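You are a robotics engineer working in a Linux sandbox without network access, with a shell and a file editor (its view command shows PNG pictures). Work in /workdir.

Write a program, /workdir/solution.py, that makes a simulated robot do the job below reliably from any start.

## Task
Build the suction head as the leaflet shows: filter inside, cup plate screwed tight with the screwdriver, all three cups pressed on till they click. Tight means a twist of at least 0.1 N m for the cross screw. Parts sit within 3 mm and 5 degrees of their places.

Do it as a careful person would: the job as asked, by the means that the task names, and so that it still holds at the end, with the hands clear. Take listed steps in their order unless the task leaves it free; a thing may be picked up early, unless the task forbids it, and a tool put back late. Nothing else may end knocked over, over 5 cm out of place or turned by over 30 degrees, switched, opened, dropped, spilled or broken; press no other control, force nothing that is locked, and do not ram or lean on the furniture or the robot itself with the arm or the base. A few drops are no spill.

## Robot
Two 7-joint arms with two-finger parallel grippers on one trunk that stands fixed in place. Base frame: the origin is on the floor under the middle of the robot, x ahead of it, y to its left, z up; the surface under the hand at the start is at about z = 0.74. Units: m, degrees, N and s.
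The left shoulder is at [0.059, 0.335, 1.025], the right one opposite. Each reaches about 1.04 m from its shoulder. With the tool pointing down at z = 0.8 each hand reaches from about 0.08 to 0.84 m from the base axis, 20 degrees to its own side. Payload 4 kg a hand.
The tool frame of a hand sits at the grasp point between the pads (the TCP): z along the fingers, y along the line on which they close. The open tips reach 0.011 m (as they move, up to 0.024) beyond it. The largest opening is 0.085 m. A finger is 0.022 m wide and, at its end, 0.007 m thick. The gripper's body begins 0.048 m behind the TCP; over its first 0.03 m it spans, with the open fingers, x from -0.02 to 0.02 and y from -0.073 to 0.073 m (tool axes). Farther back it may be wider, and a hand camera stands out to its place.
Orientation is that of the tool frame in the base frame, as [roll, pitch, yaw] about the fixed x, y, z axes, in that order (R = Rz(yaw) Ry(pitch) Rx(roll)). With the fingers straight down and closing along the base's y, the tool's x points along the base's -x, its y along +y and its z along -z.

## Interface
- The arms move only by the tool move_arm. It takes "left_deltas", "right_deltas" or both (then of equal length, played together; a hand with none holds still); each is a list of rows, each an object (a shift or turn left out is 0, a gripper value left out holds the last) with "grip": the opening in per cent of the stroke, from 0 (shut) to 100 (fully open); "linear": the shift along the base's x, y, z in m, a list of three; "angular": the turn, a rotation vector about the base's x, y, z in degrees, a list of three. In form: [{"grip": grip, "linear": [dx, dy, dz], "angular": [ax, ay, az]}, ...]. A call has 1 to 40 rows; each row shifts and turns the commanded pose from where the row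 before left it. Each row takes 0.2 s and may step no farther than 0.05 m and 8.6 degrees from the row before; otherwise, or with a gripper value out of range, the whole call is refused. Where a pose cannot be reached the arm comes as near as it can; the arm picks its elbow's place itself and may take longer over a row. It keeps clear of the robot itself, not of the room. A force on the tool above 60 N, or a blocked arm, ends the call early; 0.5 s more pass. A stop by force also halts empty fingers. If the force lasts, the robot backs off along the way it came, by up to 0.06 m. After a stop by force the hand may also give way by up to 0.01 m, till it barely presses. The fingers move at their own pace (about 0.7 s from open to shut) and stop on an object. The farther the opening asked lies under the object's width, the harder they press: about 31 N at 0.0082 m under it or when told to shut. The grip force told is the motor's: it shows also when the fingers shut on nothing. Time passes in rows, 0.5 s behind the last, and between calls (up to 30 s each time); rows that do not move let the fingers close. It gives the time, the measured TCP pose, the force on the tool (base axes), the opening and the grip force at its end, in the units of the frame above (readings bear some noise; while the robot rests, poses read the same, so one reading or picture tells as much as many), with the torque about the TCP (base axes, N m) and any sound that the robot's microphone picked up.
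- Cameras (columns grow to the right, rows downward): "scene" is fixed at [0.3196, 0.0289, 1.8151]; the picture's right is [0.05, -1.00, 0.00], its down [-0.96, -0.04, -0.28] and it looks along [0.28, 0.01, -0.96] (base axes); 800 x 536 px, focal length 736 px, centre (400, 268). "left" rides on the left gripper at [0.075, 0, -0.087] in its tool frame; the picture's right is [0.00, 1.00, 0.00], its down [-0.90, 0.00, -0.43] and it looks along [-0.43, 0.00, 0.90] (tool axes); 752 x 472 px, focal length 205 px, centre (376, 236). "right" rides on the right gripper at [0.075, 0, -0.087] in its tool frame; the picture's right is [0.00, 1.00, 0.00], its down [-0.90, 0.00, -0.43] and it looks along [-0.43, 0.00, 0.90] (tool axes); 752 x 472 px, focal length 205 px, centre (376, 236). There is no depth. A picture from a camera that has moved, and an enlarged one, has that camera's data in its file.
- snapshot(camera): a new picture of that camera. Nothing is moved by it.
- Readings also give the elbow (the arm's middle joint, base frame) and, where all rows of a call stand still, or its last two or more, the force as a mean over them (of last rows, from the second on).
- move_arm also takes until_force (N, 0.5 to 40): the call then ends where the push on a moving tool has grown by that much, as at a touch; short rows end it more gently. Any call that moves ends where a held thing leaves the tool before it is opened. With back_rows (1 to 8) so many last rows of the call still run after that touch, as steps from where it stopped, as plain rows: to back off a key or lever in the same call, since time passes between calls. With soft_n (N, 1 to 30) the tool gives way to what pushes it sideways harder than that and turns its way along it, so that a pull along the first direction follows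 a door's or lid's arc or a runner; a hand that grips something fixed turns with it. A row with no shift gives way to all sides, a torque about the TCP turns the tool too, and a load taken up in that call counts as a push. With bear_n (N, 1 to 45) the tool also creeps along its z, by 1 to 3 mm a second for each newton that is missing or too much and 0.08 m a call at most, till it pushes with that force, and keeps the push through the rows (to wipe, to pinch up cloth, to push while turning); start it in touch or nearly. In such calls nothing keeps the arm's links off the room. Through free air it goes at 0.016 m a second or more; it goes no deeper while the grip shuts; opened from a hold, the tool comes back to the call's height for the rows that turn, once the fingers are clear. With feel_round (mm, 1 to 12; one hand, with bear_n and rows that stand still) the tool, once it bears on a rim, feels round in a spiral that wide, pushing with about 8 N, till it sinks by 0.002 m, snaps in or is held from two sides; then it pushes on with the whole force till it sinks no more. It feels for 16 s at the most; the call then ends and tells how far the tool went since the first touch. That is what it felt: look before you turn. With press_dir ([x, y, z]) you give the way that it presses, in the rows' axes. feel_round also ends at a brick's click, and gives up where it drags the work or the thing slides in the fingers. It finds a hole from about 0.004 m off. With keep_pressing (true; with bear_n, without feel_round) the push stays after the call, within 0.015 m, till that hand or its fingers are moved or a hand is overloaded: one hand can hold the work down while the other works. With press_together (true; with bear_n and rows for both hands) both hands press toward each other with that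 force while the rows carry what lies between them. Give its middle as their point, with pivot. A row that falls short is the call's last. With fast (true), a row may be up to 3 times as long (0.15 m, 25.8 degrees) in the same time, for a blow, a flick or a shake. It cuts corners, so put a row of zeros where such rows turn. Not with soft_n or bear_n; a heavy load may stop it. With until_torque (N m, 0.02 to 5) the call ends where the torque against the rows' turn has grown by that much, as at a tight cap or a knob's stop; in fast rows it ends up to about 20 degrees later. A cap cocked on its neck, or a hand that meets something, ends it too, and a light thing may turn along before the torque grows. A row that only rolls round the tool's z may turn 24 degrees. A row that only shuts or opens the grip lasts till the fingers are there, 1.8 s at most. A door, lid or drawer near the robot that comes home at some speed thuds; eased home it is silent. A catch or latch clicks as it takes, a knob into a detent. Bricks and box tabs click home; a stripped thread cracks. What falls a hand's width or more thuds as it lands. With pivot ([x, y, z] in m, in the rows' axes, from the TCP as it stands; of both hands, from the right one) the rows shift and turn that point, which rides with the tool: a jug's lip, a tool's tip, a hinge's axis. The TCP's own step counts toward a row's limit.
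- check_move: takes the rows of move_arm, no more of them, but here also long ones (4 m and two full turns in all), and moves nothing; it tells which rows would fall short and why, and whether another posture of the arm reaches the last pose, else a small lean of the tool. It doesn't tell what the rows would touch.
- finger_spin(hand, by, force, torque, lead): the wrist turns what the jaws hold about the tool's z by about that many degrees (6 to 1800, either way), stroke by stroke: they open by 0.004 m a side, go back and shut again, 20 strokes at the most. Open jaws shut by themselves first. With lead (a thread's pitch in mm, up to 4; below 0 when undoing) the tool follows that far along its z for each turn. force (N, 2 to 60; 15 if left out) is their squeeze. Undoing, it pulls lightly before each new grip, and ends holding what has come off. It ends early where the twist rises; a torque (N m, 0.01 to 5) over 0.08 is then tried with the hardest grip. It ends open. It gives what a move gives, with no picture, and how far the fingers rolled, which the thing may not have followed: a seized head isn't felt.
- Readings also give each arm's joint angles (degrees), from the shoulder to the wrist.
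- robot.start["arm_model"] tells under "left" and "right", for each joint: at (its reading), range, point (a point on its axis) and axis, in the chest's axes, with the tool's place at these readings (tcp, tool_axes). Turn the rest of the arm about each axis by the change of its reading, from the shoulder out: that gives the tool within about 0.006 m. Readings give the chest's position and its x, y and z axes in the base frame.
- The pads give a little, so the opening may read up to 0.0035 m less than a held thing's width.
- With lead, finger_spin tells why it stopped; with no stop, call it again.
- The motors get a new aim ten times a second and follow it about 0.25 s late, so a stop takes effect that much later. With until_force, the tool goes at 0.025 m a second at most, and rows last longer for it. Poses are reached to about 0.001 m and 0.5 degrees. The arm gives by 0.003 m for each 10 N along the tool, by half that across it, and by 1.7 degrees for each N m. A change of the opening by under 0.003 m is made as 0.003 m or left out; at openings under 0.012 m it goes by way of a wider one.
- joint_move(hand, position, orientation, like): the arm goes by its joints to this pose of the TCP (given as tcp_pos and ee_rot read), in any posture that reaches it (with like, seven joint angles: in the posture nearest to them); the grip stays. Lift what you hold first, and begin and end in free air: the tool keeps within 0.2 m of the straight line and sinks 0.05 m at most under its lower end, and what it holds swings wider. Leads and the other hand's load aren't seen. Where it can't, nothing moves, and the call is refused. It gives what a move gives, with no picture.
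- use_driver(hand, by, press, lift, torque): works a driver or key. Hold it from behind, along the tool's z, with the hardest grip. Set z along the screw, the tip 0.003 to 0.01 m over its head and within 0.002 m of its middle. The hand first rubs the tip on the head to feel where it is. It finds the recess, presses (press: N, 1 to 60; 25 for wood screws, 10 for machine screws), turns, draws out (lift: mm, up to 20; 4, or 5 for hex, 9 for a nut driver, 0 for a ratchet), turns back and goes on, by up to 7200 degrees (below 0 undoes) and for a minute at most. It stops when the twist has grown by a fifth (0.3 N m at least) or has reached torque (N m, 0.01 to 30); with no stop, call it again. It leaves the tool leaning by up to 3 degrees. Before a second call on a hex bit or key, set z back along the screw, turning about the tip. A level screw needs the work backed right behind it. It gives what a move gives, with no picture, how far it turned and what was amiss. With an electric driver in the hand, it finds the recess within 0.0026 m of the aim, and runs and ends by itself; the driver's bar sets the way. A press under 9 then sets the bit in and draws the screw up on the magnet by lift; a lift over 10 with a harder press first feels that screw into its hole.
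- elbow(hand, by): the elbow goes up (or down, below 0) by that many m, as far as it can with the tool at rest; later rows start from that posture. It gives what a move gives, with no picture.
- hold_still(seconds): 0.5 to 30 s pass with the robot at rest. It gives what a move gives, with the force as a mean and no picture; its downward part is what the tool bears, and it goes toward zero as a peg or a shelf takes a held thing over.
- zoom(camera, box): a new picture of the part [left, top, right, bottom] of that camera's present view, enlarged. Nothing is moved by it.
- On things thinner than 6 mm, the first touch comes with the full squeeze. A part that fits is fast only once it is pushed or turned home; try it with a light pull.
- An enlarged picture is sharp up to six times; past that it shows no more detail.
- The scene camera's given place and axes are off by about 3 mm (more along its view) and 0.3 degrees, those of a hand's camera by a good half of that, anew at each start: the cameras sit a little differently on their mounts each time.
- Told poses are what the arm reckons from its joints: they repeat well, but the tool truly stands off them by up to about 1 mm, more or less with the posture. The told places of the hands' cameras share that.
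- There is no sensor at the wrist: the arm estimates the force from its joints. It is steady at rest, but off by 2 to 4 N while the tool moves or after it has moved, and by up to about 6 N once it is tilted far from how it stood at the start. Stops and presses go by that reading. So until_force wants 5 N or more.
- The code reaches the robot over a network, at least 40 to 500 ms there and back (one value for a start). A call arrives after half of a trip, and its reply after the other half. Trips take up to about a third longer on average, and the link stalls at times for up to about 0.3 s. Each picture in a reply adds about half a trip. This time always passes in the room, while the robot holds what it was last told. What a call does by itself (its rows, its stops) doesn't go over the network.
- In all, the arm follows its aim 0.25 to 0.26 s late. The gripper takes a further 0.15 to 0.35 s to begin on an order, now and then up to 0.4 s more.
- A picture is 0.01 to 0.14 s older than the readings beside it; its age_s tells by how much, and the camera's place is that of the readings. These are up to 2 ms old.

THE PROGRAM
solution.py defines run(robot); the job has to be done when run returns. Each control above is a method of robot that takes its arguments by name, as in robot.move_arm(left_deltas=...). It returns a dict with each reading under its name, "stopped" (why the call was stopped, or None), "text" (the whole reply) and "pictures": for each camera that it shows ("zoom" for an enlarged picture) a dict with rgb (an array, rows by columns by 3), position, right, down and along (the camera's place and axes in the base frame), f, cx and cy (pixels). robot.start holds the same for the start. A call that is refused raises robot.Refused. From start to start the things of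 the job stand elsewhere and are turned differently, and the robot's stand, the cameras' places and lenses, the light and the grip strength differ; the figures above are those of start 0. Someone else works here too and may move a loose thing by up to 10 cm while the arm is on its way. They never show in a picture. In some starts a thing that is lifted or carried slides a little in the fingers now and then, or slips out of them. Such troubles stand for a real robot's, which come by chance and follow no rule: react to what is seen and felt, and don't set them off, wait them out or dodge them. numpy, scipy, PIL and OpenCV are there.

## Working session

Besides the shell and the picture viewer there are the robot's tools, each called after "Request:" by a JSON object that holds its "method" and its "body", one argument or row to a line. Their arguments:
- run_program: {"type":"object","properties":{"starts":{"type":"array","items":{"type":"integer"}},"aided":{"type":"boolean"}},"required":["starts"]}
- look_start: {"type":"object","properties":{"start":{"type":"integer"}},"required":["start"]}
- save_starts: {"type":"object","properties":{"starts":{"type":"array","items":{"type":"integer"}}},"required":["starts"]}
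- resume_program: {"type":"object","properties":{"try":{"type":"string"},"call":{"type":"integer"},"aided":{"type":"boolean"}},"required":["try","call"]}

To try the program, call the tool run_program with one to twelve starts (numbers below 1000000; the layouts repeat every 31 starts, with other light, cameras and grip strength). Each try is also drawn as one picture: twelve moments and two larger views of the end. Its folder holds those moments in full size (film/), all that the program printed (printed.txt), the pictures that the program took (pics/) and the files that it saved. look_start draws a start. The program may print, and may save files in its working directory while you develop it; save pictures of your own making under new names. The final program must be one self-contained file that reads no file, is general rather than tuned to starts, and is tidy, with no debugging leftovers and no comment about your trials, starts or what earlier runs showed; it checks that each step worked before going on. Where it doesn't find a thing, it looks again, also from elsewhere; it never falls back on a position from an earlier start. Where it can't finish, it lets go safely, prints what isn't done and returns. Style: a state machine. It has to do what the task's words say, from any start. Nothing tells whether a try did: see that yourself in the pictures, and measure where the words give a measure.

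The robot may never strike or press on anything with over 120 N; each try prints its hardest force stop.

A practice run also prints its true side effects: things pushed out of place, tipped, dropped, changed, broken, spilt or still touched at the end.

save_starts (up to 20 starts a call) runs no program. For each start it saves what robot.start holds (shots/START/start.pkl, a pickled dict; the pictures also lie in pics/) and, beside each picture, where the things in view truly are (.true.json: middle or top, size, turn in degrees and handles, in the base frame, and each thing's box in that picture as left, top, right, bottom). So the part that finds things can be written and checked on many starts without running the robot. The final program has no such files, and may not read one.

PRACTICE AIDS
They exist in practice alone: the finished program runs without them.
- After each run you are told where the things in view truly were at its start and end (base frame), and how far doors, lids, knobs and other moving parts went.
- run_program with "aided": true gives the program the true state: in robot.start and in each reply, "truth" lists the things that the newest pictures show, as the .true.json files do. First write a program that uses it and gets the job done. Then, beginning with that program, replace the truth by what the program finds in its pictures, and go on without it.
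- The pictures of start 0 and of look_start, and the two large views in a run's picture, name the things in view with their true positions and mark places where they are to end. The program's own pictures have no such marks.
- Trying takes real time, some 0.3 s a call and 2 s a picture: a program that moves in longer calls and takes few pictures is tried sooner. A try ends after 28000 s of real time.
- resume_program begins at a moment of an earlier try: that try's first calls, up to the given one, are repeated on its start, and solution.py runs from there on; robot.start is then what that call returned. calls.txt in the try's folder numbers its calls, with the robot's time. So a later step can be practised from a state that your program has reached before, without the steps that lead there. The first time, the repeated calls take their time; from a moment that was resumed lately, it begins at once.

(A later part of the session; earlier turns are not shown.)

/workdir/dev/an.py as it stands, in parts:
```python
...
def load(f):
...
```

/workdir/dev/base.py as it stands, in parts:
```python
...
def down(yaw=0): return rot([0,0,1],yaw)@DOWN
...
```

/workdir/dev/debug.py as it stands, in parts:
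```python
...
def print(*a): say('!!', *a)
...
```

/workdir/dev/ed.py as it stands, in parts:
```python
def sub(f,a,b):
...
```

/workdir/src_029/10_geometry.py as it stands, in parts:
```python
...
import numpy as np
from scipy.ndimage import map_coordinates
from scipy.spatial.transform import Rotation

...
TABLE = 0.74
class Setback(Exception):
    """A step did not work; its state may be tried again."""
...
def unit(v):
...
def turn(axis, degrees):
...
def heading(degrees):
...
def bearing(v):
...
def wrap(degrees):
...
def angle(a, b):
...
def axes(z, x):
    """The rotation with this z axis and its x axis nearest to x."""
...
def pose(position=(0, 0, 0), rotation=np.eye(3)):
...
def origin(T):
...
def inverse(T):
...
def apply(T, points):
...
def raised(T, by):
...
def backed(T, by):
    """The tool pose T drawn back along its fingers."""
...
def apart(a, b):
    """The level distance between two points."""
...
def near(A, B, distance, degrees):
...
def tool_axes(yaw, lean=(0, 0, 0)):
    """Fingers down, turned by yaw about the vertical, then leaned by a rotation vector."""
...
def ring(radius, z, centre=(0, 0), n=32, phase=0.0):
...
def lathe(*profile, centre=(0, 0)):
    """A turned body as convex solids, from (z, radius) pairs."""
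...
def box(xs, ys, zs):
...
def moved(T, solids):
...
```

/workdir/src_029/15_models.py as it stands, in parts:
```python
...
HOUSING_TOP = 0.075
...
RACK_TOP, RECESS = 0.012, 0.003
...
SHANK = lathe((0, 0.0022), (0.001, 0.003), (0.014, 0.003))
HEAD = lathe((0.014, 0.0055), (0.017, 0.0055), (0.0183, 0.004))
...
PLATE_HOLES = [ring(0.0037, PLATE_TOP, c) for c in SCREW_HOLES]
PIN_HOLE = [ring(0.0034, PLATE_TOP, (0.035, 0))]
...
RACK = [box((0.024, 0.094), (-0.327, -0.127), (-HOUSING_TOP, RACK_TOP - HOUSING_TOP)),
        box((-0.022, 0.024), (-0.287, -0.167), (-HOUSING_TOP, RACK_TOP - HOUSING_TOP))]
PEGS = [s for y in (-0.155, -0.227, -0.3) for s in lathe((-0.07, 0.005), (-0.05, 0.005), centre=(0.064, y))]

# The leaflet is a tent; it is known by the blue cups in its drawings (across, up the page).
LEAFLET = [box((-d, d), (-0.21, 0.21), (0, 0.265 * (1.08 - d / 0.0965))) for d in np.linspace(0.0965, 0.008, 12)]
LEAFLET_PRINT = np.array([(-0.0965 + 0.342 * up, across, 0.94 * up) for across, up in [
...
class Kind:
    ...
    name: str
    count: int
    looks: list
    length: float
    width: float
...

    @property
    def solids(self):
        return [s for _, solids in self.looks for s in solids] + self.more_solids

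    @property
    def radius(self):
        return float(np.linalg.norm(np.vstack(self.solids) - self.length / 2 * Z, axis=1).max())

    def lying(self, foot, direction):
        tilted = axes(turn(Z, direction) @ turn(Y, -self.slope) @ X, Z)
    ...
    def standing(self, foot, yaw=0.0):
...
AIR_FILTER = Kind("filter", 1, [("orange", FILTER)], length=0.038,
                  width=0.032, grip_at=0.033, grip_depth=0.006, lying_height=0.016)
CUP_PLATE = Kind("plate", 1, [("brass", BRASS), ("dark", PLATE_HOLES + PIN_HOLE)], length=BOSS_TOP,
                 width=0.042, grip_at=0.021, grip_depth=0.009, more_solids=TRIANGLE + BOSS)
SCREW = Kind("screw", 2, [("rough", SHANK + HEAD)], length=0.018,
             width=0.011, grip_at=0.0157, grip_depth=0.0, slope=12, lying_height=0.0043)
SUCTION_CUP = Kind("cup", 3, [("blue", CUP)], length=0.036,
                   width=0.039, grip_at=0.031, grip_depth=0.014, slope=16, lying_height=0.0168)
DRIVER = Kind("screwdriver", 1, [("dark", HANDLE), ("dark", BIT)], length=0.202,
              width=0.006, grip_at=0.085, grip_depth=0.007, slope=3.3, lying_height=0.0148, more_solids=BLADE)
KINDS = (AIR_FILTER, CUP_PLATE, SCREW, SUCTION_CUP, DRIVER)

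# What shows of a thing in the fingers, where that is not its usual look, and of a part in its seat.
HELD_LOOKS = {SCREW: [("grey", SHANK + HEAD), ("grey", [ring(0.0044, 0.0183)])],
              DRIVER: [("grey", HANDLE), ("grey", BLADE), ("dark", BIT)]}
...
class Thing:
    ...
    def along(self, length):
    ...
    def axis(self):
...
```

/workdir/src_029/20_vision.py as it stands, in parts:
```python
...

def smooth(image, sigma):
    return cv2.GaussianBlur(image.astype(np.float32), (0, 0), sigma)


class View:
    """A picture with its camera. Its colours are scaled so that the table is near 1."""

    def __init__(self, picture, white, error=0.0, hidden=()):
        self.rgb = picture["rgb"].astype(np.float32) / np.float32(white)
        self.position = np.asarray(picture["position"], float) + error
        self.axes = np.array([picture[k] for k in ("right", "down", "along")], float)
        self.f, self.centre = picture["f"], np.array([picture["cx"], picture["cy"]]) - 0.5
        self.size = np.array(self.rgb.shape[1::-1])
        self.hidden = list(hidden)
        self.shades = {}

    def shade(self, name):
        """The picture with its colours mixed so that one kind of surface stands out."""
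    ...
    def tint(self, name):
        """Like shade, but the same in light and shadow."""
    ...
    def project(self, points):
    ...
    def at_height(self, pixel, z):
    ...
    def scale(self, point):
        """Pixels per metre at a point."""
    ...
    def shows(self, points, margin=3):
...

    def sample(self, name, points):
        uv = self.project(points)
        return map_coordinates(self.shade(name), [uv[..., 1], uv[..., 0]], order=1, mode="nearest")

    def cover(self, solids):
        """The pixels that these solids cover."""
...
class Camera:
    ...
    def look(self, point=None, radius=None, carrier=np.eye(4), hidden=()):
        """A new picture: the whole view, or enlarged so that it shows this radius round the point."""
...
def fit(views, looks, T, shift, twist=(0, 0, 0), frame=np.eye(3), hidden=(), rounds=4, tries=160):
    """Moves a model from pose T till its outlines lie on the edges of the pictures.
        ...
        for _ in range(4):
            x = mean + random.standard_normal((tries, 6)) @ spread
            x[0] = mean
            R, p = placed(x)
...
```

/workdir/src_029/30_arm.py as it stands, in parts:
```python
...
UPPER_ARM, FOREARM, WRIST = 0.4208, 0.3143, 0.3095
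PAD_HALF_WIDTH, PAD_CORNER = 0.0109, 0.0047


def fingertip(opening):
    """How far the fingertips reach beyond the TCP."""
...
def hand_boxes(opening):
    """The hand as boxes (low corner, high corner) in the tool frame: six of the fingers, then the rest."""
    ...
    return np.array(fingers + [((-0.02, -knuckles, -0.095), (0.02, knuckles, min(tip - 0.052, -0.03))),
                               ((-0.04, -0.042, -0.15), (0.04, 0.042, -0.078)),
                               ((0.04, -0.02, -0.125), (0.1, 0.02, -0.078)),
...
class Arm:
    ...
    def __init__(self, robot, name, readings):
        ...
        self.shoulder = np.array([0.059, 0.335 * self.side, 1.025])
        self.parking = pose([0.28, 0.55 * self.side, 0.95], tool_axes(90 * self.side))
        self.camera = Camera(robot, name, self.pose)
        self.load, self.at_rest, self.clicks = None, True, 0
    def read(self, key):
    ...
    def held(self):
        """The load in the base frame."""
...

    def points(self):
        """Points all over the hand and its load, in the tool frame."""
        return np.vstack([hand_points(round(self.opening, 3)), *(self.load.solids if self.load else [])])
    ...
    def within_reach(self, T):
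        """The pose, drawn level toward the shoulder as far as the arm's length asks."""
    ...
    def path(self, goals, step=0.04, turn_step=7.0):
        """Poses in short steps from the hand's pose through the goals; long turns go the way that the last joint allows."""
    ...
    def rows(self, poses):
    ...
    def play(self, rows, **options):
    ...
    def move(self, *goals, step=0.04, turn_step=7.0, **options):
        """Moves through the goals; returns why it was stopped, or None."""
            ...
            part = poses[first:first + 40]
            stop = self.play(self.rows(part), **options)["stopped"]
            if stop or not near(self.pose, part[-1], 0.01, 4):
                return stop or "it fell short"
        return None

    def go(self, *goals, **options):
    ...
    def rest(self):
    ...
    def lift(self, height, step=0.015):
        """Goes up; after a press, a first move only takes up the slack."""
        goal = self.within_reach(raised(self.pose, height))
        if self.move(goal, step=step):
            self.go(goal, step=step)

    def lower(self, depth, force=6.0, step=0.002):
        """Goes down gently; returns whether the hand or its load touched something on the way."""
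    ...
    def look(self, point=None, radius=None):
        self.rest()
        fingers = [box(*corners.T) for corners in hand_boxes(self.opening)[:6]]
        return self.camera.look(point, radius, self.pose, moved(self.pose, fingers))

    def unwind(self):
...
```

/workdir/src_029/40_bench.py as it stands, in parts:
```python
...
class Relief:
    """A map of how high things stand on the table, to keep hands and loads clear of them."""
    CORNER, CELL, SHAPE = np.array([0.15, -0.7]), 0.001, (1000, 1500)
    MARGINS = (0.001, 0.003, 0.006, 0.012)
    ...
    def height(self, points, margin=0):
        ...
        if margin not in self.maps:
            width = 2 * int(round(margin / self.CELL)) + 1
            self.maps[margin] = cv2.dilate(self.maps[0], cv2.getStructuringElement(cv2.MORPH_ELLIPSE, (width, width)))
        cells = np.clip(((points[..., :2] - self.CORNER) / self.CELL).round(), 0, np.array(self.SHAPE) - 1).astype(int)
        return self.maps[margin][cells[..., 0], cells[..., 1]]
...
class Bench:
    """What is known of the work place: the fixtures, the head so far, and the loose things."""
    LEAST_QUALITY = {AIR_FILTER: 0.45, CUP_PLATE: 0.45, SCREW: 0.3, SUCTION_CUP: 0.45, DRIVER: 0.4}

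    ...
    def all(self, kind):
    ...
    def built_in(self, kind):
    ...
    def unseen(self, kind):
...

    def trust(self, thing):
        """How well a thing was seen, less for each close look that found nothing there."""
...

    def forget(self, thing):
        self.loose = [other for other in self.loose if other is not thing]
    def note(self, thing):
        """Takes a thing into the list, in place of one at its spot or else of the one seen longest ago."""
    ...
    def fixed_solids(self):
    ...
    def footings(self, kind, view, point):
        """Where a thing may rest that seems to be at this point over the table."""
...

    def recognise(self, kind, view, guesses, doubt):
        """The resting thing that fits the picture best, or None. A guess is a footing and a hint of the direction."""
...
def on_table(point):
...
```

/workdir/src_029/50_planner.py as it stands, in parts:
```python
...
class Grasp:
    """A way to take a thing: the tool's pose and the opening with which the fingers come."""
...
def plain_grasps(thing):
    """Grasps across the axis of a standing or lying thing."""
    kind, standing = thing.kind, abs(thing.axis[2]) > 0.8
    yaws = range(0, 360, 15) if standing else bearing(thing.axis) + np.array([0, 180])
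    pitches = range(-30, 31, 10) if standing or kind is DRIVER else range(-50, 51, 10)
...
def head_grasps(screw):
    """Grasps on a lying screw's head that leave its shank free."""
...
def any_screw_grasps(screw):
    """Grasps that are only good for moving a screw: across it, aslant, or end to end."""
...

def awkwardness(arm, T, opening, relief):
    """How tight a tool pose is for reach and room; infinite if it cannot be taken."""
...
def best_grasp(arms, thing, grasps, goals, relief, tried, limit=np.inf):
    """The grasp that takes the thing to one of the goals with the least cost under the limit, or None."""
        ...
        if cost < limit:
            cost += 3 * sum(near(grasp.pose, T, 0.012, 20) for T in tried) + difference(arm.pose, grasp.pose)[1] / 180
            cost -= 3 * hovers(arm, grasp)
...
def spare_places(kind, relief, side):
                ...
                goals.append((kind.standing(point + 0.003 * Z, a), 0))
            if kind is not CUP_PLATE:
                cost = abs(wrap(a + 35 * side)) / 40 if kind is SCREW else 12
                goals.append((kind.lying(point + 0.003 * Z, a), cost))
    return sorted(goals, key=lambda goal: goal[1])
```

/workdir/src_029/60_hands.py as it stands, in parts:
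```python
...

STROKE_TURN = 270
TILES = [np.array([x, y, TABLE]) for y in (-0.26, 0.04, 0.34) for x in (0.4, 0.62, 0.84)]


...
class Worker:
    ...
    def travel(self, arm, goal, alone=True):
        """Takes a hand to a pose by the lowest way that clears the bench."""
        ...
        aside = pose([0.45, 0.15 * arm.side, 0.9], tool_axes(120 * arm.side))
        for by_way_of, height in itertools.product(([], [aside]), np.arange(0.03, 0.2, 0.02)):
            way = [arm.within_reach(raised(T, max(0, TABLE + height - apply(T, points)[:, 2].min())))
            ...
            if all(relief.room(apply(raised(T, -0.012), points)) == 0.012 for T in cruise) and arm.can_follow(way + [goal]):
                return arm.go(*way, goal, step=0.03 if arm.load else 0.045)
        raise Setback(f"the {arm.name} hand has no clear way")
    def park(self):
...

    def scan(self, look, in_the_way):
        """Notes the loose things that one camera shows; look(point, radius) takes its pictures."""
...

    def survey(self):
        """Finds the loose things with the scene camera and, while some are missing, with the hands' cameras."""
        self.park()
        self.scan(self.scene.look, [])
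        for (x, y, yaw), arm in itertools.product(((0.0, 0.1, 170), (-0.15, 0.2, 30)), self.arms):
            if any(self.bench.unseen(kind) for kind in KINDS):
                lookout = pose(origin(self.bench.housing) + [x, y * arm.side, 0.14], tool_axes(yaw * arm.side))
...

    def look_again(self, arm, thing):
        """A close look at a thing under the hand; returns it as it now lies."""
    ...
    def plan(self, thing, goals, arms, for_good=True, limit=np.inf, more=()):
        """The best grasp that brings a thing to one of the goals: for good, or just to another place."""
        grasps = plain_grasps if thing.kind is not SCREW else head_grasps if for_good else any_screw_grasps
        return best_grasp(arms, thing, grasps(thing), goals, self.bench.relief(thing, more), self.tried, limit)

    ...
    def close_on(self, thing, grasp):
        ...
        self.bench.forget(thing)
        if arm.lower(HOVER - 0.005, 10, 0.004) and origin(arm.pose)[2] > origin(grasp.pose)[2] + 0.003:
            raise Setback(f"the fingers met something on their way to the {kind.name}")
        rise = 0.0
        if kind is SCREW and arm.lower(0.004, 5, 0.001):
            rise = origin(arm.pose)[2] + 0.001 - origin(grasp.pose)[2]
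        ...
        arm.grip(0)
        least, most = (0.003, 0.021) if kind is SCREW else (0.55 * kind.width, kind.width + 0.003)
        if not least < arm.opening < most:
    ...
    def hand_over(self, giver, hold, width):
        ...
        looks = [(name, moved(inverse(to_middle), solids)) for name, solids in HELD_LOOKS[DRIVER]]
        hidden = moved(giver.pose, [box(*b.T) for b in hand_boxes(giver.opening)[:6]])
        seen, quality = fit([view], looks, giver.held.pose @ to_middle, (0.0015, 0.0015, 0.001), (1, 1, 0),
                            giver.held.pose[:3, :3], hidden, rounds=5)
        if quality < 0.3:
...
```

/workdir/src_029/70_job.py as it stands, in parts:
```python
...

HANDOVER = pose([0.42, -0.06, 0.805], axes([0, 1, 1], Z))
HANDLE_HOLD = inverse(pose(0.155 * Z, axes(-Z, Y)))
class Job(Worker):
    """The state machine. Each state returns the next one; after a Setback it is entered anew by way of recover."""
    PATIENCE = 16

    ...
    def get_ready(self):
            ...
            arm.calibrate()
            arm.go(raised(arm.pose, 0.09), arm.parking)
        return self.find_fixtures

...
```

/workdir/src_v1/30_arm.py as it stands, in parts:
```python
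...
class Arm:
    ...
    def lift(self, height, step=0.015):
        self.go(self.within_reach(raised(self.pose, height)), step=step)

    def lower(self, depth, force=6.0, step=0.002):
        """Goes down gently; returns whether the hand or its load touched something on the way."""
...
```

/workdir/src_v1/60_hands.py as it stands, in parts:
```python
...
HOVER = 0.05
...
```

View /workdir/v/a.png

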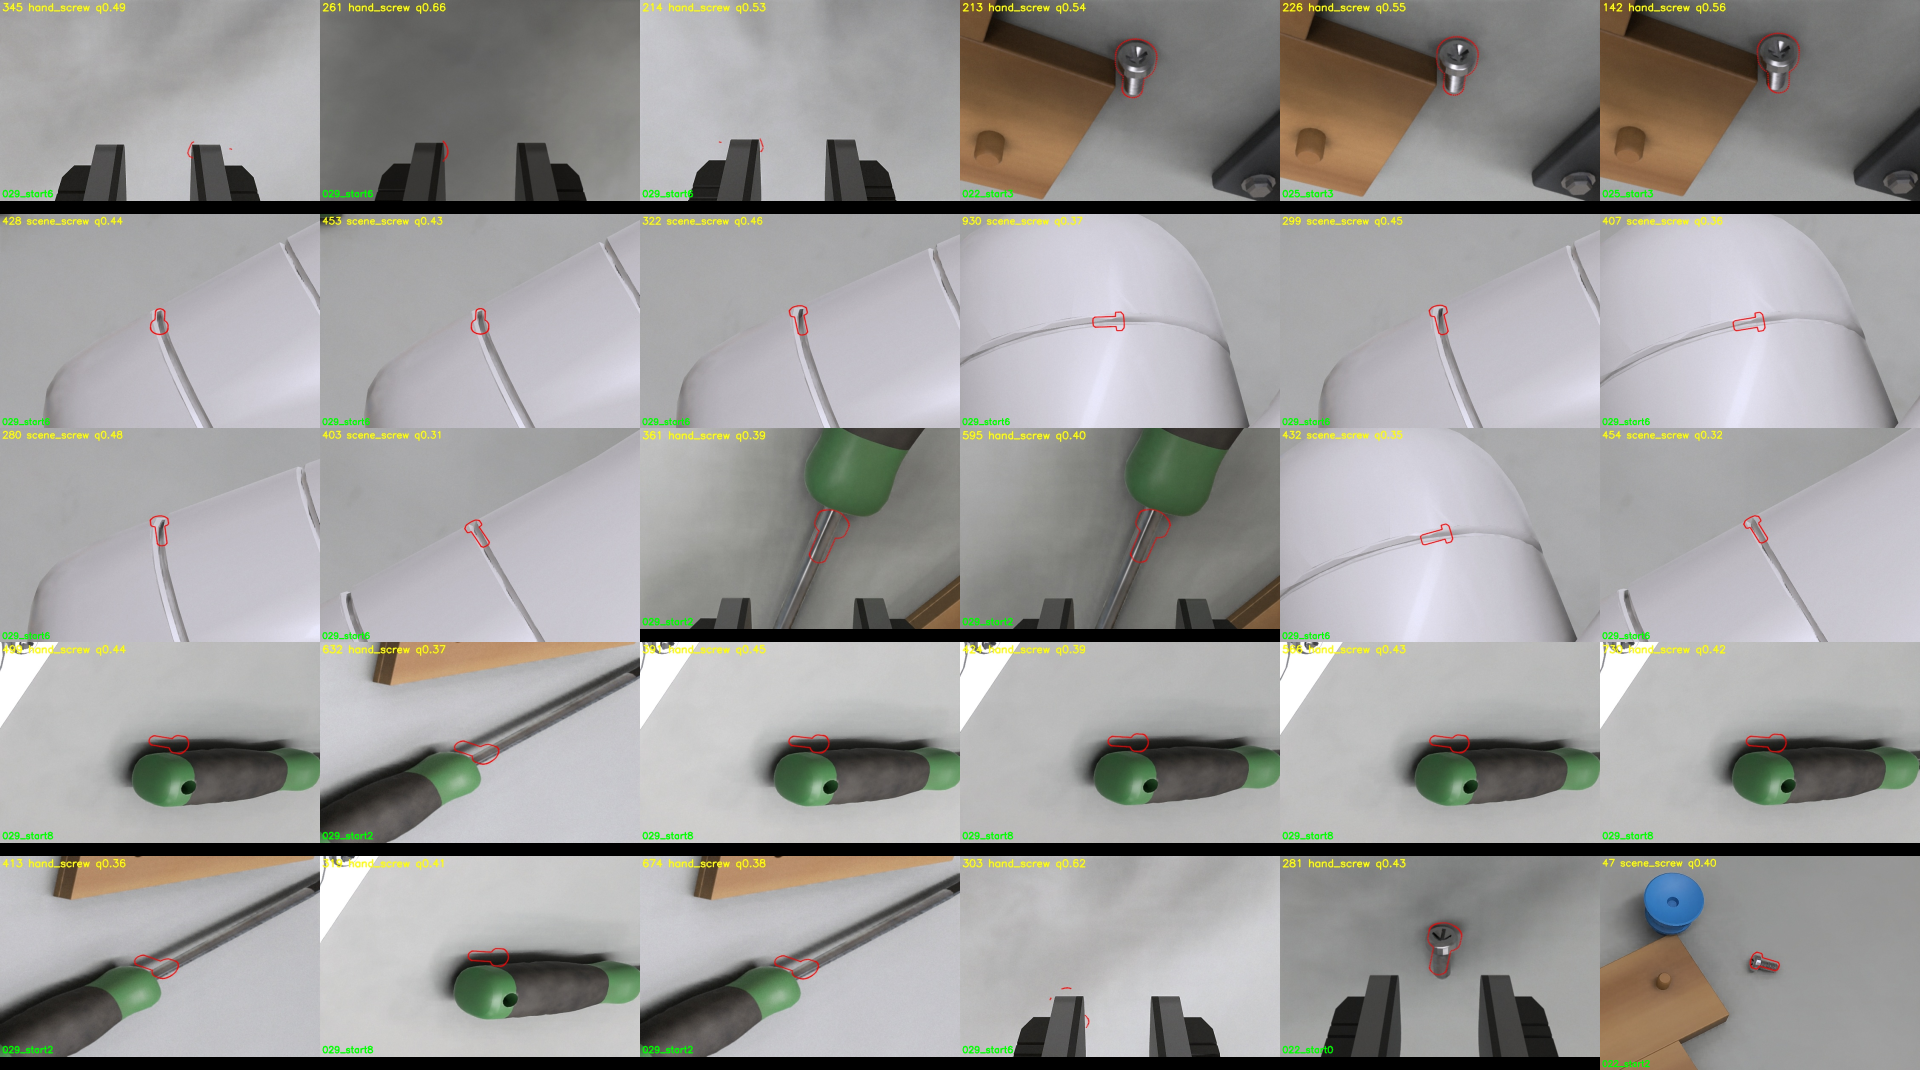

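```bash
cd /workdir; for d in $(ls shots | sort -n); do python3 -c "
import json,sys
p=json.load(open('shots/$d/pics/000_scene.json')); print($d, [round(x,2) for x in p['position']], round(p['f']), end=' | ')"; done; echo; python3 - <<'E'
import pickle
s=pickle.load(open('/workdir/shots/0/start.pkl','rb'))
print([k for k in s]); 
for j in s['arm_model']['left']['joints'] if 'joints' in s['arm_model']['left'] else s['arm_model']['left'].items(): print(j)
E
grep -h "^1[5-9] \|^2[0-9] " runs/029_start6/moves.txt | cut -c1-200 | tail -3
```

```text
0 [0.32, 0.03, 1.82] 736 | 1 [0.33, 0.07, 1.84] 682 | 2 [0.34, 0.12, 1.71] 655 | 3 [0.31, -0.05, 1.78] 736 | 4 [0.33, -0.0, 1.79] 513 | 5 [0.37, 0.2, 1.83] 736 | 6 [0.24, 0.67, 1.57] 613 | 7 [0.39, -0.07, 1.8] 736 | 8 [0.18, -0.05, 1.8] 659 | 9 [0.33, 0.08, 1.74] 573 | 10 [0.34, -0.05, 1.75] 717 | 11 [0.34, -0.06, 1.8] 657 | 12 [0.26, -0.09, 1.76] 671 | 13 [0.37, 0.08, 1.75] 606 | 14 [0.36, 0.08, 1.78] 605 | 15 [0.4, -0.06, 1.81] 660 | 16 [0.16, -0.1, 1.86] 736 | 17 [0.29, -0.09, 1.75] 736 | 18 [0.24, 0.09, 1.8] 736 | 19 [0.27, 0.15, 1.75] 723 | 20 [0.3, -0.03, 1.77] 666 | 
['stopped', 'text', 't', 'left_tcp_pos', 'left_ee_rot', 'left_wrist_force', 'left_torque', 'left_opening', 'left_gripper_force', 'left_joint angles', 'left_elbow', 'right_tcp_pos', 'right_ee_rot', 'right_wrist_force', 'right_torque', 'right_opening', 'right_gripper_force', 'right_joint angles', 'right_elbow', 'chest position', 'chest axes', 'pictures', 'arm_model']
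('at', [-12.88, 25.36, -41.93, 81.25, 16.86, 79.79, 150.75])
('range', [[-175.0, 175.0], [-126.0, 126.0], [-175.0, 175.0], [2.0, 145.0], [-175.0, 175.0], [-117.0, 117.0], [-175.0, 175.0]])
('point', [[0.06, 0.33, -0.1284], [0.0588, 0.3352, 0.0], [0.1452, 0.3615, 0.1901], [0.2304, 0.3761, 0.382], [0.4066, 0.2704, 0.3469], [0.4974, 0.2192, 0.3281], [0.4973, 0.219, 0.1606]])
('axis', [[0.0, 0.0, -1.0], [-0.2229, 0.9749, 0.0], [0.4175, 0.0954, 0.9036], [0.4228, 0.8599, -0.2862], [0.8585, -0.4812, -0.1775], [0.4888, 0.8724, -0.0007], [-0.0005, -0.0006, -1.0]])
('slides', [False, False, False, False, False, False, False])
('tcp', [0.4972, 0.2189, 0.0186])
('tool_axes', [[-1.0, 0.0002, 0.0005], [0.0002, 1.0, -0.0006], [-0.0005, -0.0006, -1.0]])
21 move_arm right 5 {} [] [0.3598, -0.3301, 0.8602] [179.9, 0.0, 149.9] F [0.1, 0.1, -1.4] w 0.0851 0.0 [-26.0, 20.0, -31.9, 127.8, 17.6, 36.4, 131.2] 
24 move_arm right 5 {} [] [0.3596, -0.4201, 0.8597] [180.0, -0.1, 149.9] F [-0.8, -0.1, -1.3] w 0.0851 0.1 [-41.7, 21.4, -31.2, 125.5, 18.0, 37.4, 147.6] 
27 move_arm right 16 {} [] [0.28, -0.5512, 0.9503] [179.9, -0.1, 90.0] F [-0.5, -0.7, -1.9] w 0.0851 0.1 [-61.8, 8.5, -18.3, 117.3, 3.1, 54.6, 131.9] 
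```

```bash
cd /workdir; cat dev/ed.py; cat > /tmp/e1.py <<'E'
exec(open('/workdir/dev/ed.py').read())
# ---- models
sub('15', '''PEGS = [s for y in (-0.155, -0.227, -0.3) for s in lathe((-0.07, 0.005), (-0.05, 0.005), centre=(0.064, y))]
''', '''PEGS = [s for y in (-0.155, -0.227, -0.3) for s in lathe((-0.07, 0.005), (-0.05, 0.005), centre=(0.064, y))]
RACK_HOLES = [ring(0.003, RACK_TOP - HOUSING_TOP + 1e-4, (-0.002, y)) for y in (-0.197, -0.257)]
TABLE_HALF = np.array([0.42, 0.62])
''')
sub('15', '''    @property
    def solids(self):
        return moved(self.pose, self.kind.solids)
''', '''    @property
    def lies(self):
        return abs(self.axis[2]) < 0.8

    @property
    def solids(self):
        return moved(self.pose, self.kind.solids)
''')
# ---- vision
sub('20', '''        self.hidden = list(hidden)
''', '''        self.hidden = [solid for solid in hidden if self.cover([solid]).any()]
''')
sub('20', '''    def sample(self, name, points):
        uv = self.project(points)
        return map_coordinates(self.shade(name), [uv[..., 1], uv[..., 0]], order=1, mode="nearest")
''', '''    def share(self, points):
        """The share of these points that are in the picture and not behind the robot."""
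        us, vs = np.clip(self.project(points), 0, self.size - 1).round().astype(int).T
        return float(np.mean(self.shows(points) & ~self.cover(self.hidden)[vs, us]))
''')
sub('10', 'from scipy.ndimage import map_coordinates\n', '')
sub('20', '''            x = mean + random.standard_normal((tries, 6)) @ spread
''', '''            x = np.clip(mean + random.standard_normal((tries, 6)) @ spread, -3, 3)
''')
sub('20', '''def smooth(image, sigma):
    return cv2.GaussianBlur(image.astype(np.float32), (0, 0), sigma)
''', '''def smooth(image, sigma):
    return cv2.GaussianBlur(image.astype(np.float32), (0, 0), sigma)


def disc(radius):
    return cv2.getStructuringElement(cv2.MORPH_ELLIPSE, (2 * int(round(radius)) + 1,) * 2)


def grown(mask, pixels):
    return cv2.dilate(mask.astype(np.uint8), disc(pixels)) > 0
''')
# ---- arm
sub('30', '''        self.parking = pose([0.28, 0.55 * self.side, 0.95], tool_axes(90 * self.side))
''', '''        self.parkings = [pose([x, y * self.side, 0.95], tool_axes(yaw * self.side)) for x, y, yaw in PARKINGS]
        self.parking = self.parkings[0]
''')
sub('30', '''PAD_HALF_WIDTH, PAD_CORNER = 0.0109, 0.0047
''', '''PAD_HALF_WIDTH, PAD_CORNER = 0.0109, 0.0047
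PARKINGS = ((0.28, 0.55, 90), (0.11, 0.66, 130))
''')
sub('30', "((-0.04, -0.042, -0.15), (0.04, 0.042, -0.078))", "((-0.046, -0.044, -0.15), (0.046, 0.044, -0.076))")
sub('30', '''    def points(self):
''', '''    @property
    def solids(self):
        """Hulls round the parts of the hand, the six of the fingers first, and round the arm's links."""
        joints, cube = [self.shoulder, self.read("elbow"), origin(backed(self.pose, WRIST))], box(*[(-0.055, 0.055)] * 3)
        return moved(self.pose, [box(*corners.T) for corners in hand_boxes(self.opening)]) \\
            + [np.vstack([a + cube, b + cube]) for a, b in zip(joints, joints[1:])]

    def points(self):
''')
sub('30', '''            stop = self.play(self.rows(part), **options)["stopped"]
            if stop or''', '''            stop = self.play(self.rows(part), **options)["stopped"]
            if not stop and not options and not near(self.pose, part[-1], 0.005, 3):
                stop = self.play(self.rows(self.path(part[-1:], step, turn_step)[:40]))["stopped"]
            if stop or''')
sub('30', '''        """Goes up; after a press, a first move only takes up the slack."""
        goal = self.within_reach(raised(self.pose, height))
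        if self.move(goal, step=step):
            self.go(goal, step=step)
''', '''        self.go(self.within_reach(raised(self.pose, height)), step=step)
        self.rest()
''')
sub('30', '''        fingers = [box(*corners.T) for corners in hand_boxes(self.opening)[:6]]
        return self.camera.look(point, radius, self.pose, moved(self.pose, fingers))
''', '''        return self.camera.look(point, radius, self.pose, self.solids[:6])
''')
E
python3 /tmp/e1.py; grep -n "sample(" src/*; python3 - <<'E'
exec(open('/workdir/dev/lib.py').read())
import glob
for s in (0,5,8):
    for f in sorted(glob.glob('/workdir/runs/029_start%d/pics/*_zoom.png'%s))[:40]:
        p=json.load(open(f[:-4]+'.json'))
        if p['position'][2]<1.3: continue
        p['rgb']=cv2.imread(f)[...,::-1]; v=View(p,150)
        h={0:(.6,.09),5:(.6,.19),8:(.6,-.01)}[s]
        c=np.array([h[0],h[1]-0.227,0.752])
        if v.shows(c+np.array([[0,0.04,0],[0,-0.04,0]])).all():
            g=v.shade('grey'); m=(g<0.6*np.median(g[v.cover([c+box((-.015,.015),(-.05,.05),[0])])]))&v.cover([c+box((-.015,.015),(-.05,.05),[0])])
            n,l,st,ce=cv2.connectedComponentsWithStats(m.astype(np.uint8))
            line=[l for l in open('/workdir/runs/029_start%d/log.txt'%s) if 'housing [' in l][0]
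            print(s,[( (v.at_height(x,0.752)-[*h,0]).round(4),np.sqrt(a[4]/np.pi)/v.scale(c)) for x,a in zip(ce[1:],st[1:])],line[-32:]); break
E
```

```text
def sub(f,a,b):
    import glob
    f=glob.glob('/workdir/src/%s*'%f)[0] if f[0].isdigit() else f
    s=open(f).read(); assert s.count(a)==1,(f,s.count(a),a); open(f,'w').write(s.replace(a,b))
0 [(array([-0.0057, -0.2017,  0.752 ]), np.float64(0.0022978669290323853)), (array([-0.0073, -0.2013,  0.752 ]), np.float64(0.00028284786636669683)), (array([-0.0064, -0.262 ,  0.752 ]), np.float64(0.002545630797300272))] 56556517 [0.0048 0.0046 0.    ]

5 [(array([ 0.    , -0.2567,  0.752 ]), np.float64(0.0026066666814010477)), (array([ 0.0004, -0.197 ,  0.752 ]), np.float64(0.0021598670310254355)), (array([-0.0009, -0.256 ,  0.752 ]), np.float64(0.00045036340841546243)), (array([-0.0014, -0.194 ,  0.752 ]), np.float64(0.0005515802747192732))] 12967605 [0.0004 0.002  0.    ]

8 [(array([ 0.0025, -0.1961,  0.752 ]), np.float64(0.0026545286254915567)), (array([ 0.0028, -0.2562,  0.752 ]), np.float64(0.0027629209921476707))] 02852 [-0.001   0.0008  0.    ]
```

```bash
cd /workdir; cat > /tmp/e2.py <<'E'
exec(open('/workdir/dev/ed.py').read())
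sub('15', "(-0.002, y)) for y in (-0.197", "(0, y)) for y in (-0.197")
sub('15', '''# What shows of a thing in the fingers, where that is not its usual look, and of a part in its seat.
''', '''# What shows of a screw on the wooden rack, of a thing in the fingers, and of a part in its seat.
SCREW_ON_WOOD = [("blue", SHANK + HEAD)]
''')
f='/workdir/src/40_bench.py'; s=open(f).read()
s=s.replace("np.array([0.15, -0.7]), 0.001, (1000, 1500)","np.array([0.05, -0.7]), 0.001, (1100, 1500)")
s=s.replace('''            width = 2 * int(round(margin / self.CELL)) + 1
            self.maps[margin] = cv2.dilate(self.maps[0], cv2.getStructuringElement(cv2.MORPH_ELLIPSE, (width, width)))
''','''            self.maps[margin] = cv2.dilate(self.maps[0], disc(margin / self.CELL))
''')
s=s.replace("SCREW: 0.3, SUCTION","SCREW: 0.44, SUCTION")
a=s.index("    def trust(self"); b=s.index("    def forget(self"); s=s[:a]+s[b:]
a=s.index("    def recognise(self")
s=s[:a]+'''    def on_table(self, point):
        return np.all(np.abs(point - origin(self.housing))[:2] < TABLE_HALF)

    def bare_levels(self, view):
        """For each pixel the height of the bare, level surface that it shows; 0 on and near all else."""
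        tops = sum(self.tops(SCREW), [])
        holes = RACK_HOLES + [raised_ring + 1e-4 * Z for raised_ring in PLATE_HOLES + PIN_HOLE if self.built_in(CUP_PLATE)]
        solids = self.fixed_solids() + moved(self.housing, holes) + [s for t in self.loose if t.kind is not SCREW for s in t.solids]
        levels = np.full(view.size[::-1], TABLE, np.float32)
        for solid in sorted(solids, key=lambda s: s[:, 2].max()):
            levels[view.cover([solid])] = 0
            if any(np.array_equal(solid, top) for top in tops):
                levels[view.cover([solid[solid[:, 2] > solid[:, 2].max() - 1e-4]])] = solid[:, 2].max()
        levels[view.cover(view.hidden)] = 0
        margin = disc(0.0025 * view.scale(view.at_height((view.size - 1) / 2, TABLE)))
        return levels * (cv2.erode(levels, margin) == cv2.dilate(levels, margin))

    def recognise(self, kind, view, guesses, doubt):
        """The resting thing that fits the picture best, or None. A guess is a footing and a hint of the direction."""
        poses = []
        for foot, hint in guesses:
            if kind in (AIR_FILTER, SUCTION_CUP):
                poses.append(kind.standing(foot))
            if kind in (SCREW, SUCTION_CUP):
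                poses.append(pose(foot + kind.length * Z, turn(X, 180)))
            if kind is CUP_PLATE:
                poses += [kind.standing(foot, hint + a) for a in (0, 120, 240)]
            else:
                poses += [kind.lying(foot, a) for a in ([hint] if kind is DRIVER else range(0, 360, 45))]
        twist = 3 if kind in (CUP_PLATE, DRIVER) else 15
        rough = sorted((self.refit(Thing(kind, T), view, doubt, twist, 3, 64) for T in poses), key=lambda t: -t.quality)
        fine = [self.refit(thing, view, doubt / 2, twist / 3) for thing in rough[:3]]
        if kind is SCREW:
            bare = self.bare_levels(view) > 0
            fine = [Thing(kind, t.pose, (t.quality + self.contrast(t, view, bare)) / 2) for t in fine]
        best = max(fine, key=lambda t: t.quality)
        return best if best.quality > self.LEAST_QUALITY[kind] and view.share(np.vstack(best.solids)) > 0.6 else None

    def looks(self, thing):
        on_rack = abs(thing.floor - TABLE - RACK_TOP) < 0.002
        return SCREW_ON_WOOD if thing.kind is SCREW and on_rack else thing.kind.looks

    def contrast(self, screw, view, bare):
        """How much more a screw's pixels look like a screw than the bare ones round them."""
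        image, scale = view.shade(self.looks(screw)[0][0]), view.scale(screw.middle)
        inside = view.cover(screw.solids)
        around = grown(inside, 0.004 * scale) & ~grown(inside, 0.0015 * scale) & bare
        if not around.any() or not (inside & bare).any():
            return 0.0
        return float(image[inside].mean() - image[around].mean())

    def refit(self, thing, view, doubt, twist, rounds=4, tries=160):
        """Fits a thing that rests on a level surface anew."""
        kind, looks = thing.kind, self.looks(thing)
        if kind is not CUP_PLATE and not thing.lies:
            return Thing(kind, *fit([view], looks, thing.pose, (doubt, doubt, 0), rounds=rounds, tries=tries))
        to_middle = pose(kind.length / 2 * Z)
        looks = [(name, moved(inverse(to_middle), solids)) for name, solids in looks]
        frame = axes(Z, X if thing.upright else thing.axis)
        T, quality = fit([view], looks, thing.pose @ to_middle, (doubt, doubt, 0),
                         (0, twist / 2 if kind is SUCTION_CUP else 0, twist), frame, rounds=rounds, tries=tries)
        return Thing(kind, T @ inverse(to_middle), quality)

    def coloured_spots(self, view, passed_over):
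        """What may be a filter, plate, cup or screwdriver in a picture: its kind and guesses of its place."""
        known = [s for thing in self.built_in(SUCTION_CUP) + passed_over for s in thing.solids]
        free = ~grown(view.cover(known + view.hidden + moved(self.leaflet, LEAFLET)), 3)

        def spots(mask, height, least, most):
            return [p for p in view.spots(mask & free, TABLE + height, least, most) if self.on_table(p)][:6]

        rack = grown(view.cover(moved(self.housing, RACK + PEGS)), 5)
        warm = view.tint("orange") > np.where(rack, 0.72, 0.3)
        brass = spots((view.tint("brass") > 0.35) & ~rack, 0.015, 0.004, 0.013)
        green = spots(view.tint("green") > 0.4, 0.017, 0.005, 0.02)
        found = [(SUCTION_CUP, [(p, None)]) for p in spots(view.tint("blue") > 0.5, 0.028, 0.009, 0.03)]
        found += [(AIR_FILTER, [(p, None)]) for p in spots(warm, 0.025, 0.011, 0.026)]
        found.append((CUP_PLATE, [((a + b) / 2 + 0.029 * np.cross(Z, unit(b - a)), bearing(b - a) - 90)
                                  for a, b in itertools.permutations(brass, 2) if abs(apart(a, b) - 0.1) < 0.01]))
        found.append((DRIVER, [(a - 0.012 * unit(b - a), bearing(b - a))
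                               for a, b in itertools.permutations(green, 2) if abs(apart(a, b) - 0.079) < 0.012]))
        found = [(kind, [(foot, hint) for point, hint in guesses for foot in self.footings(kind, view, point)])
                 for kind, guesses in found if len(self.built_in(kind)) < kind.count]
        return [(kind, guesses) for kind, guesses in found if guesses]

    def small_marks(self, view):
        """The footings of what may be a screw in an enlarged picture, the strongest mark first."""
        scale, levels = view.scale(view.at_height((view.size - 1) / 2, TABLE)), self.bare_levels(view)
        grey, bare = view.shade("grey"), levels > 0
        detail = np.minimum(np.abs(smooth(grey, 0.0005 * scale) / smooth(grey, 0.002 * scale).clip(0.1) - 1), 0.12)
        marks, plain = smooth(detail * bare, 0.004 * scale), smooth(detail, 2) < 0.02
        peaks = (marks == cv2.dilate(marks, disc(0.006 * scale))) & (marks > 0.018) & bare
        found = []
        for v, u in sorted(np.argwhere(peaks), key=lambda peak: -marks[peak[0], peak[1]]):
            foot = view.at_height((u, v), levels[v, u] + 0.004) - 0.004 * Z
            around = foot + ring(0.019, 0, n=24)
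            if self.on_table(foot) and view.shows(around).all():
                us, vs = view.project(around).round().astype(int).T
                if (plain & bare)[vs, us].sum() >= max(4, 0.7 * bare[vs, us].sum()):
                    found.append(foot)
        return found
'''
open(f,'w').write(s)

sub('50', "    kind, standing = thing.kind, abs(thing.axis[2]) > 0.8\n", "    kind, standing = thing.kind, not thing.lies\n")
sub('50', '''def awkwardness(''', '''def shank_grasps(screw):
    """Grasps on a screw that stands on its head, aslant so that it can be laid down."""
    for yaw, pitch in itertools.product(range(0, 360, 15), (-40, 40, -30, 30)):
        T = backed(pose(screw.along(0.005), tool_axes(yaw) @ turn(Y, pitch)), fingertip(0.006) - 0.004)
        yield Grasp(T, 0.018, (40 - abs(pitch)) / 10)


def grasps_on(thing, for_good):
    """The ways to take a thing: for good, or just to move it to another place."""
    if thing.kind is not SCREW:
        return plain_grasps(thing)
    if for_good:
        return head_grasps(thing) if thing.lies else []
    return any_screw_grasps(thing) if thing.lies else shank_grasps(thing)


def awkwardness(''')
sub('50', "cost += 3 * sum(near(grasp.pose", "cost += 4 * sum(near(grasp.pose")
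sub('50', '''            if kind is not CUP_PLATE:
                cost = abs(wrap(a + 35 * side)) / 40 if kind is SCREW else 12
                goals.append((kind.lying(point + 0.003 * Z, a), cost))
''', '''            if kind is not CUP_PLATE:
                cost = abs(wrap(a + 35 * side)) / 40 if kind is SCREW else 12
                goals.append((kind.lying(point + 0.003 * Z, a), cost))
            if kind is SCREW:
                tip_raised = pose(point + 0.016 * Z, axes(heading(a) - 0.45 * Z, Z))
                goals.append((tip_raised, cost + 8))
''')

f='/workdir/src/60_hands.py'; s=open(f).read()
s=s.replace('''TILES = [np.array([x, y, TABLE]) for y in (-0.26, 0.04, 0.34) for x in (0.4, 0.62, 0.84)]
''','''TILES = sorted(box((-0.33, -0.11, 0.11, 0.3), (-0.45, -0.2, 0.08, 0.36), [-HOUSING_TOP]), key=np.linalg.norm)
''')
s=s.replace('''        for by_way_of, height in itertools.product(([], [aside]), np.arange(0.03, 0.2, 0.02)):''','''        for by_way_of, height in itertools.product(([], arm.parkings[:1], [aside]), np.arange(0.03, 0.2, 0.02)):''')
s=s.replace('''return arm.go(*way, goal, step=0.03 if arm.load else 0.045)''','''return arm.go(*way, goal, step=0.015 if arm.load else 0.045)''')
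a=s.index("    def scan(self"); b=s.index("    def look_again(")
s=s[:a]+'''    def overview(self, point=None, radius=None):
        return self.scene.look(point, radius, hidden=self.left.solids + self.right.solids)

    def scan(self, look, passed_over):
        """Notes the loose things that one camera shows; look(point, radius) takes its pictures."""
        bench, whole = self.bench, look()
        for kind, guesses in bench.coloured_spots(whole, passed_over):
            known = [t for t in bench.all(kind) if any(apart(t.middle, foot) < 0.008 for foot, _ in guesses)]
            if not passed_over or bench.unseen(kind):
                middle = np.mean([foot for foot, _ in guesses], axis=0) + 0.02 * Z
                thing = known[0] if known else bench.recognise(kind, look(middle, kind.radius + 0.03), guesses, 0.007)
                if thing:
                    bench.note(thing)
        examined = [screw.middle for screw in bench.all(SCREW)] + bench.misses
        for tile in apply(bench.housing, TILES):
            if bench.unseen(SCREW) and angle(tile - whole.position, -Z) < 55:
                for foot in bench.small_marks(look(tile, 0.16))[:5]:
                    if bench.unseen(SCREW) and all(apart(foot, p) > 0.01 for p in examined):
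                        examined.append(foot)
                        screw = bench.recognise(SCREW, look(foot, 0.03), [(foot, None)], 0.003)
                        if screw and all(apart(screw.middle, miss) > 0.01 for miss in bench.misses):
                            bench.note(screw)

    def survey(self, kinds=KINDS):
        """Finds the loose things with the scene camera and, while some of these kinds are missing, with the hands'."""
        self.park()
        self.scan(self.overview, [])
        for (x, y, yaw), arm in itertools.product(LOOKOUTS, self.arms):
            if any(self.bench.unseen(kind) for kind in kinds):
                lookout = pose(origin(self.bench.housing) + [x, y * arm.side, 0.14], tool_axes(yaw * arm.side))
                self.travel(arm, arm.within_reach(lookout))
                self.scan(arm.look, list(self.bench.loose))

    def find(self, kind):
        self.survey()
        if not self.bench.all(kind):
            self.bench.misses = []
            raise Setback(f"no {kind.name} is to be seen")
        return self.bench.all(kind)

'''+s[b:]
s=s.replace("def survey(self, kinds=KINDS):","def survey(self):").replace("while some of these kinds are missing, with the hands'.","while some are missing, with the hands' cameras.").replace("for kind in kinds):","for kind in KINDS):")
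s=s.replace('''STROKE_TURN = 270
''','''STROKE_TURN = 270
LOOKOUTS = ((0.0, 0.1, 170), (-0.15, 0.2, 30))
''')
s=s.replace('''        self.park()
        view = self.scene.look(origin(self.bench.housing), 0.1)
''','''        if kind is SCREW:
            self.travel(self.left, pose(origin(self.bench.housing) + 0.08 * Z, tool_axes(180)))
            view = self.left.look(origin(self.bench.housing), 0.05)
        else:
            self.park()
            view = self.overview(origin(self.bench.housing), 0.1)
''')
s=s.replace('''        grasps = plain_grasps if thing.kind is not SCREW else head_grasps if for_good else any_screw_grasps
        return best_grasp(arms, thing, grasps(thing), goals,''','''        return best_grasp(arms, thing, grasps_on(thing, for_good), goals,''')
s=s.replace('''        if arm.lower(HOVER - 0.005, 10, 0.004) and origin(arm.pose)[2] > origin(grasp.pose)[2] + 0.003:
''','''        arm.lower(HOVER - 0.005, 10, 0.004)
        if origin(arm.pose)[2] > origin(grasp.pose)[2] + 0.004:
''')
s=s.replace("        if kind is SCREW and arm.lower(0.004","        if kind is SCREW and thing.lies and arm.lower(0.004")
s=s.replace("least, most = (0.003, 0.021) if","least, most = (0.005, 0.021) if")
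s=s.replace("hidden = moved(giver.pose, [box(*b.T) for b in hand_boxes(giver.opening)[:6]])\n        seen, quality = fit([view], looks, giver.held.pose @ to_middle, (0.0015, 0.0015, 0.001), (1, 1, 0),\n                            giver.held.pose[:3, :3], hidden, rounds=5)","seen, quality = fit([view], looks, giver.held.pose @ to_middle, (0.0015, 0.0015, 0.001), (1, 1, 0),\n                            giver.held.pose[:3, :3], giver.solids[:6], rounds=5)")
open(f,'w').write(s)
sub('70', "PATIENCE = 16", "PATIENCE = 24")
sub('70', '''            arm.go(raised(arm.pose, 0.09), arm.parking)
''', '''            arm.lift(0.09, step=0.045)
            for arm.parking in arm.parkings:
                arm.go(arm.parking)
                if self.scene.look(hidden=arm.solids).share(WORK_AREA) > 0.95:
                    break
''')
sub('70', '''HANDOVER = ''', '''WORK_AREA = box(np.linspace(0.35, 0.85, 9), np.linspace(-0.25, 0.4, 9), [TABLE])
HANDOVER = ''')
E
python3 /tmp/e2.py; cat > dev/d3.py <<'E'
exec(open('/workdir/dev/lib.py').read())
from multiprocessing import Pool
cv2.setNumThreads(1)
def view_of(d):
    v=View.__new__(View); v.__dict__.update(d['view']); v.rgb=v.rgb.astype(np.float32); return v
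def one(f):
    d=pickle.load(open(f,'rb')); v=view_of(d)
    b=Bench(pose([5,5,0.815]),pose([5,6,0.74])); Bench.LEAST_QUALITY[SCREW]=-1
    t=b.recognise(SCREW,v,d['extra'],0.003 if 'scene' in f else 0.004)
    m=np.vstack(d['items'][0]).mean(0)
    tr=[u for u in d['truth'] if u['name']=='cross screw' and apart(u['centre'],m)<0.012]
    if t is None: return (f.split('/')[3],f.split('/')[-1][:8],'T' if tr else 'F',0,0,0)
    return (f.split('/')[3],f.split('/')[-1][:8],'T%d'%tr[0]['tilt'] if tr else 'F',t.quality,angle(t.axis,Z),apart(t.middle,tr[0]['centre'])*1000 if tr else 0)
fs=[f for f in sorted(glob.glob('/workdir/runs/02[2-9]*/dbg/*[ed]_screw.pkl')) if 'load' not in f]
rows=Pool(os.cpu_count()).map(one,fs)
for key in sorted({(r[1][4:],r[2]) for r in rows}):
    a=np.array([r[3:] for r in rows if (r[1][4:],r[2])==key])
    print(key,len(a),'q',np.percentile(a[:,0],[0,10,50,90,100]).round(2),'headdown',(a[:,1]>170).sum(),'err',np.percentile(a[:,2],[50,90,100]).round(1))
print([r for r in rows if r[2]=='F' and r[3]>0.44 and not (r[0]=='029_start6' and 'scen' in r[1])])
print([r for r in rows if r[2]=='T180' or (r[2]=='T78' and r[4]>170)])
E
nproc; time python3 dev/d3.py
```

```text
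2
('hand', 'F') 143 q [0.   0.03 0.21 0.4  0.55] headdown 5 err [0. 0. 0.]
('hand', 'T180') 2 q [0.47 0.48 0.49 0.5  0.51] headdown 1 err [2.4 2.8 2.9]
('hand', 'T78') 127 q [0.41 0.52 0.58 0.63 0.7 ] headdown 1 err [1.3 2.7 5.1]
('scen', 'F') 109 q [0.07 0.15 0.24 0.47 0.49] headdown 1 err [0. 0. 0.]
('scen', 'T180') 2 q [0.64 0.65 0.66 0.68 0.68] headdown 2 err [1.5 1.5 1.5]
('scen', 'T78') 68 q [0.48 0.53 0.58 0.63 0.65] headdown 0 err [1.7 2.6 6.8]
[('022_start3', '023_hand', 'F', 0.5320842271460249, 78.00000000000001, 0), ('025_start3', '023_hand', 'F', 0.5407453282150536, 180.0, 0), ('025_start3', '039_hand', 'F', 0.5416308957544513, 180.0, 0), ('025_start3', '052_hand', 'F', 0.5505549017842628, 180.0, 0)]
[('022_start3', '027_hand', 'T78', 0.4117790984685711, 180.0, 1.1425830612530534), ('029_start8', '033_scen', 'T180', 0.6413186009285949, 180.0, 1.4948240167531193), ('029_start8', '034_hand', 'T180', 0.5083560678121375, 180.0, 1.9075691793531764), ('029_start8', '035_scen', 'T180', 0.6819290739698479, 180.0, 1.486944334271381), ('029_start8', '036_hand', 'T180', 0.47413355010306363, 78.0, 2.884017263287798)]
real	1m46.714s
user	3m28.895s
sys	0m2.160s
```

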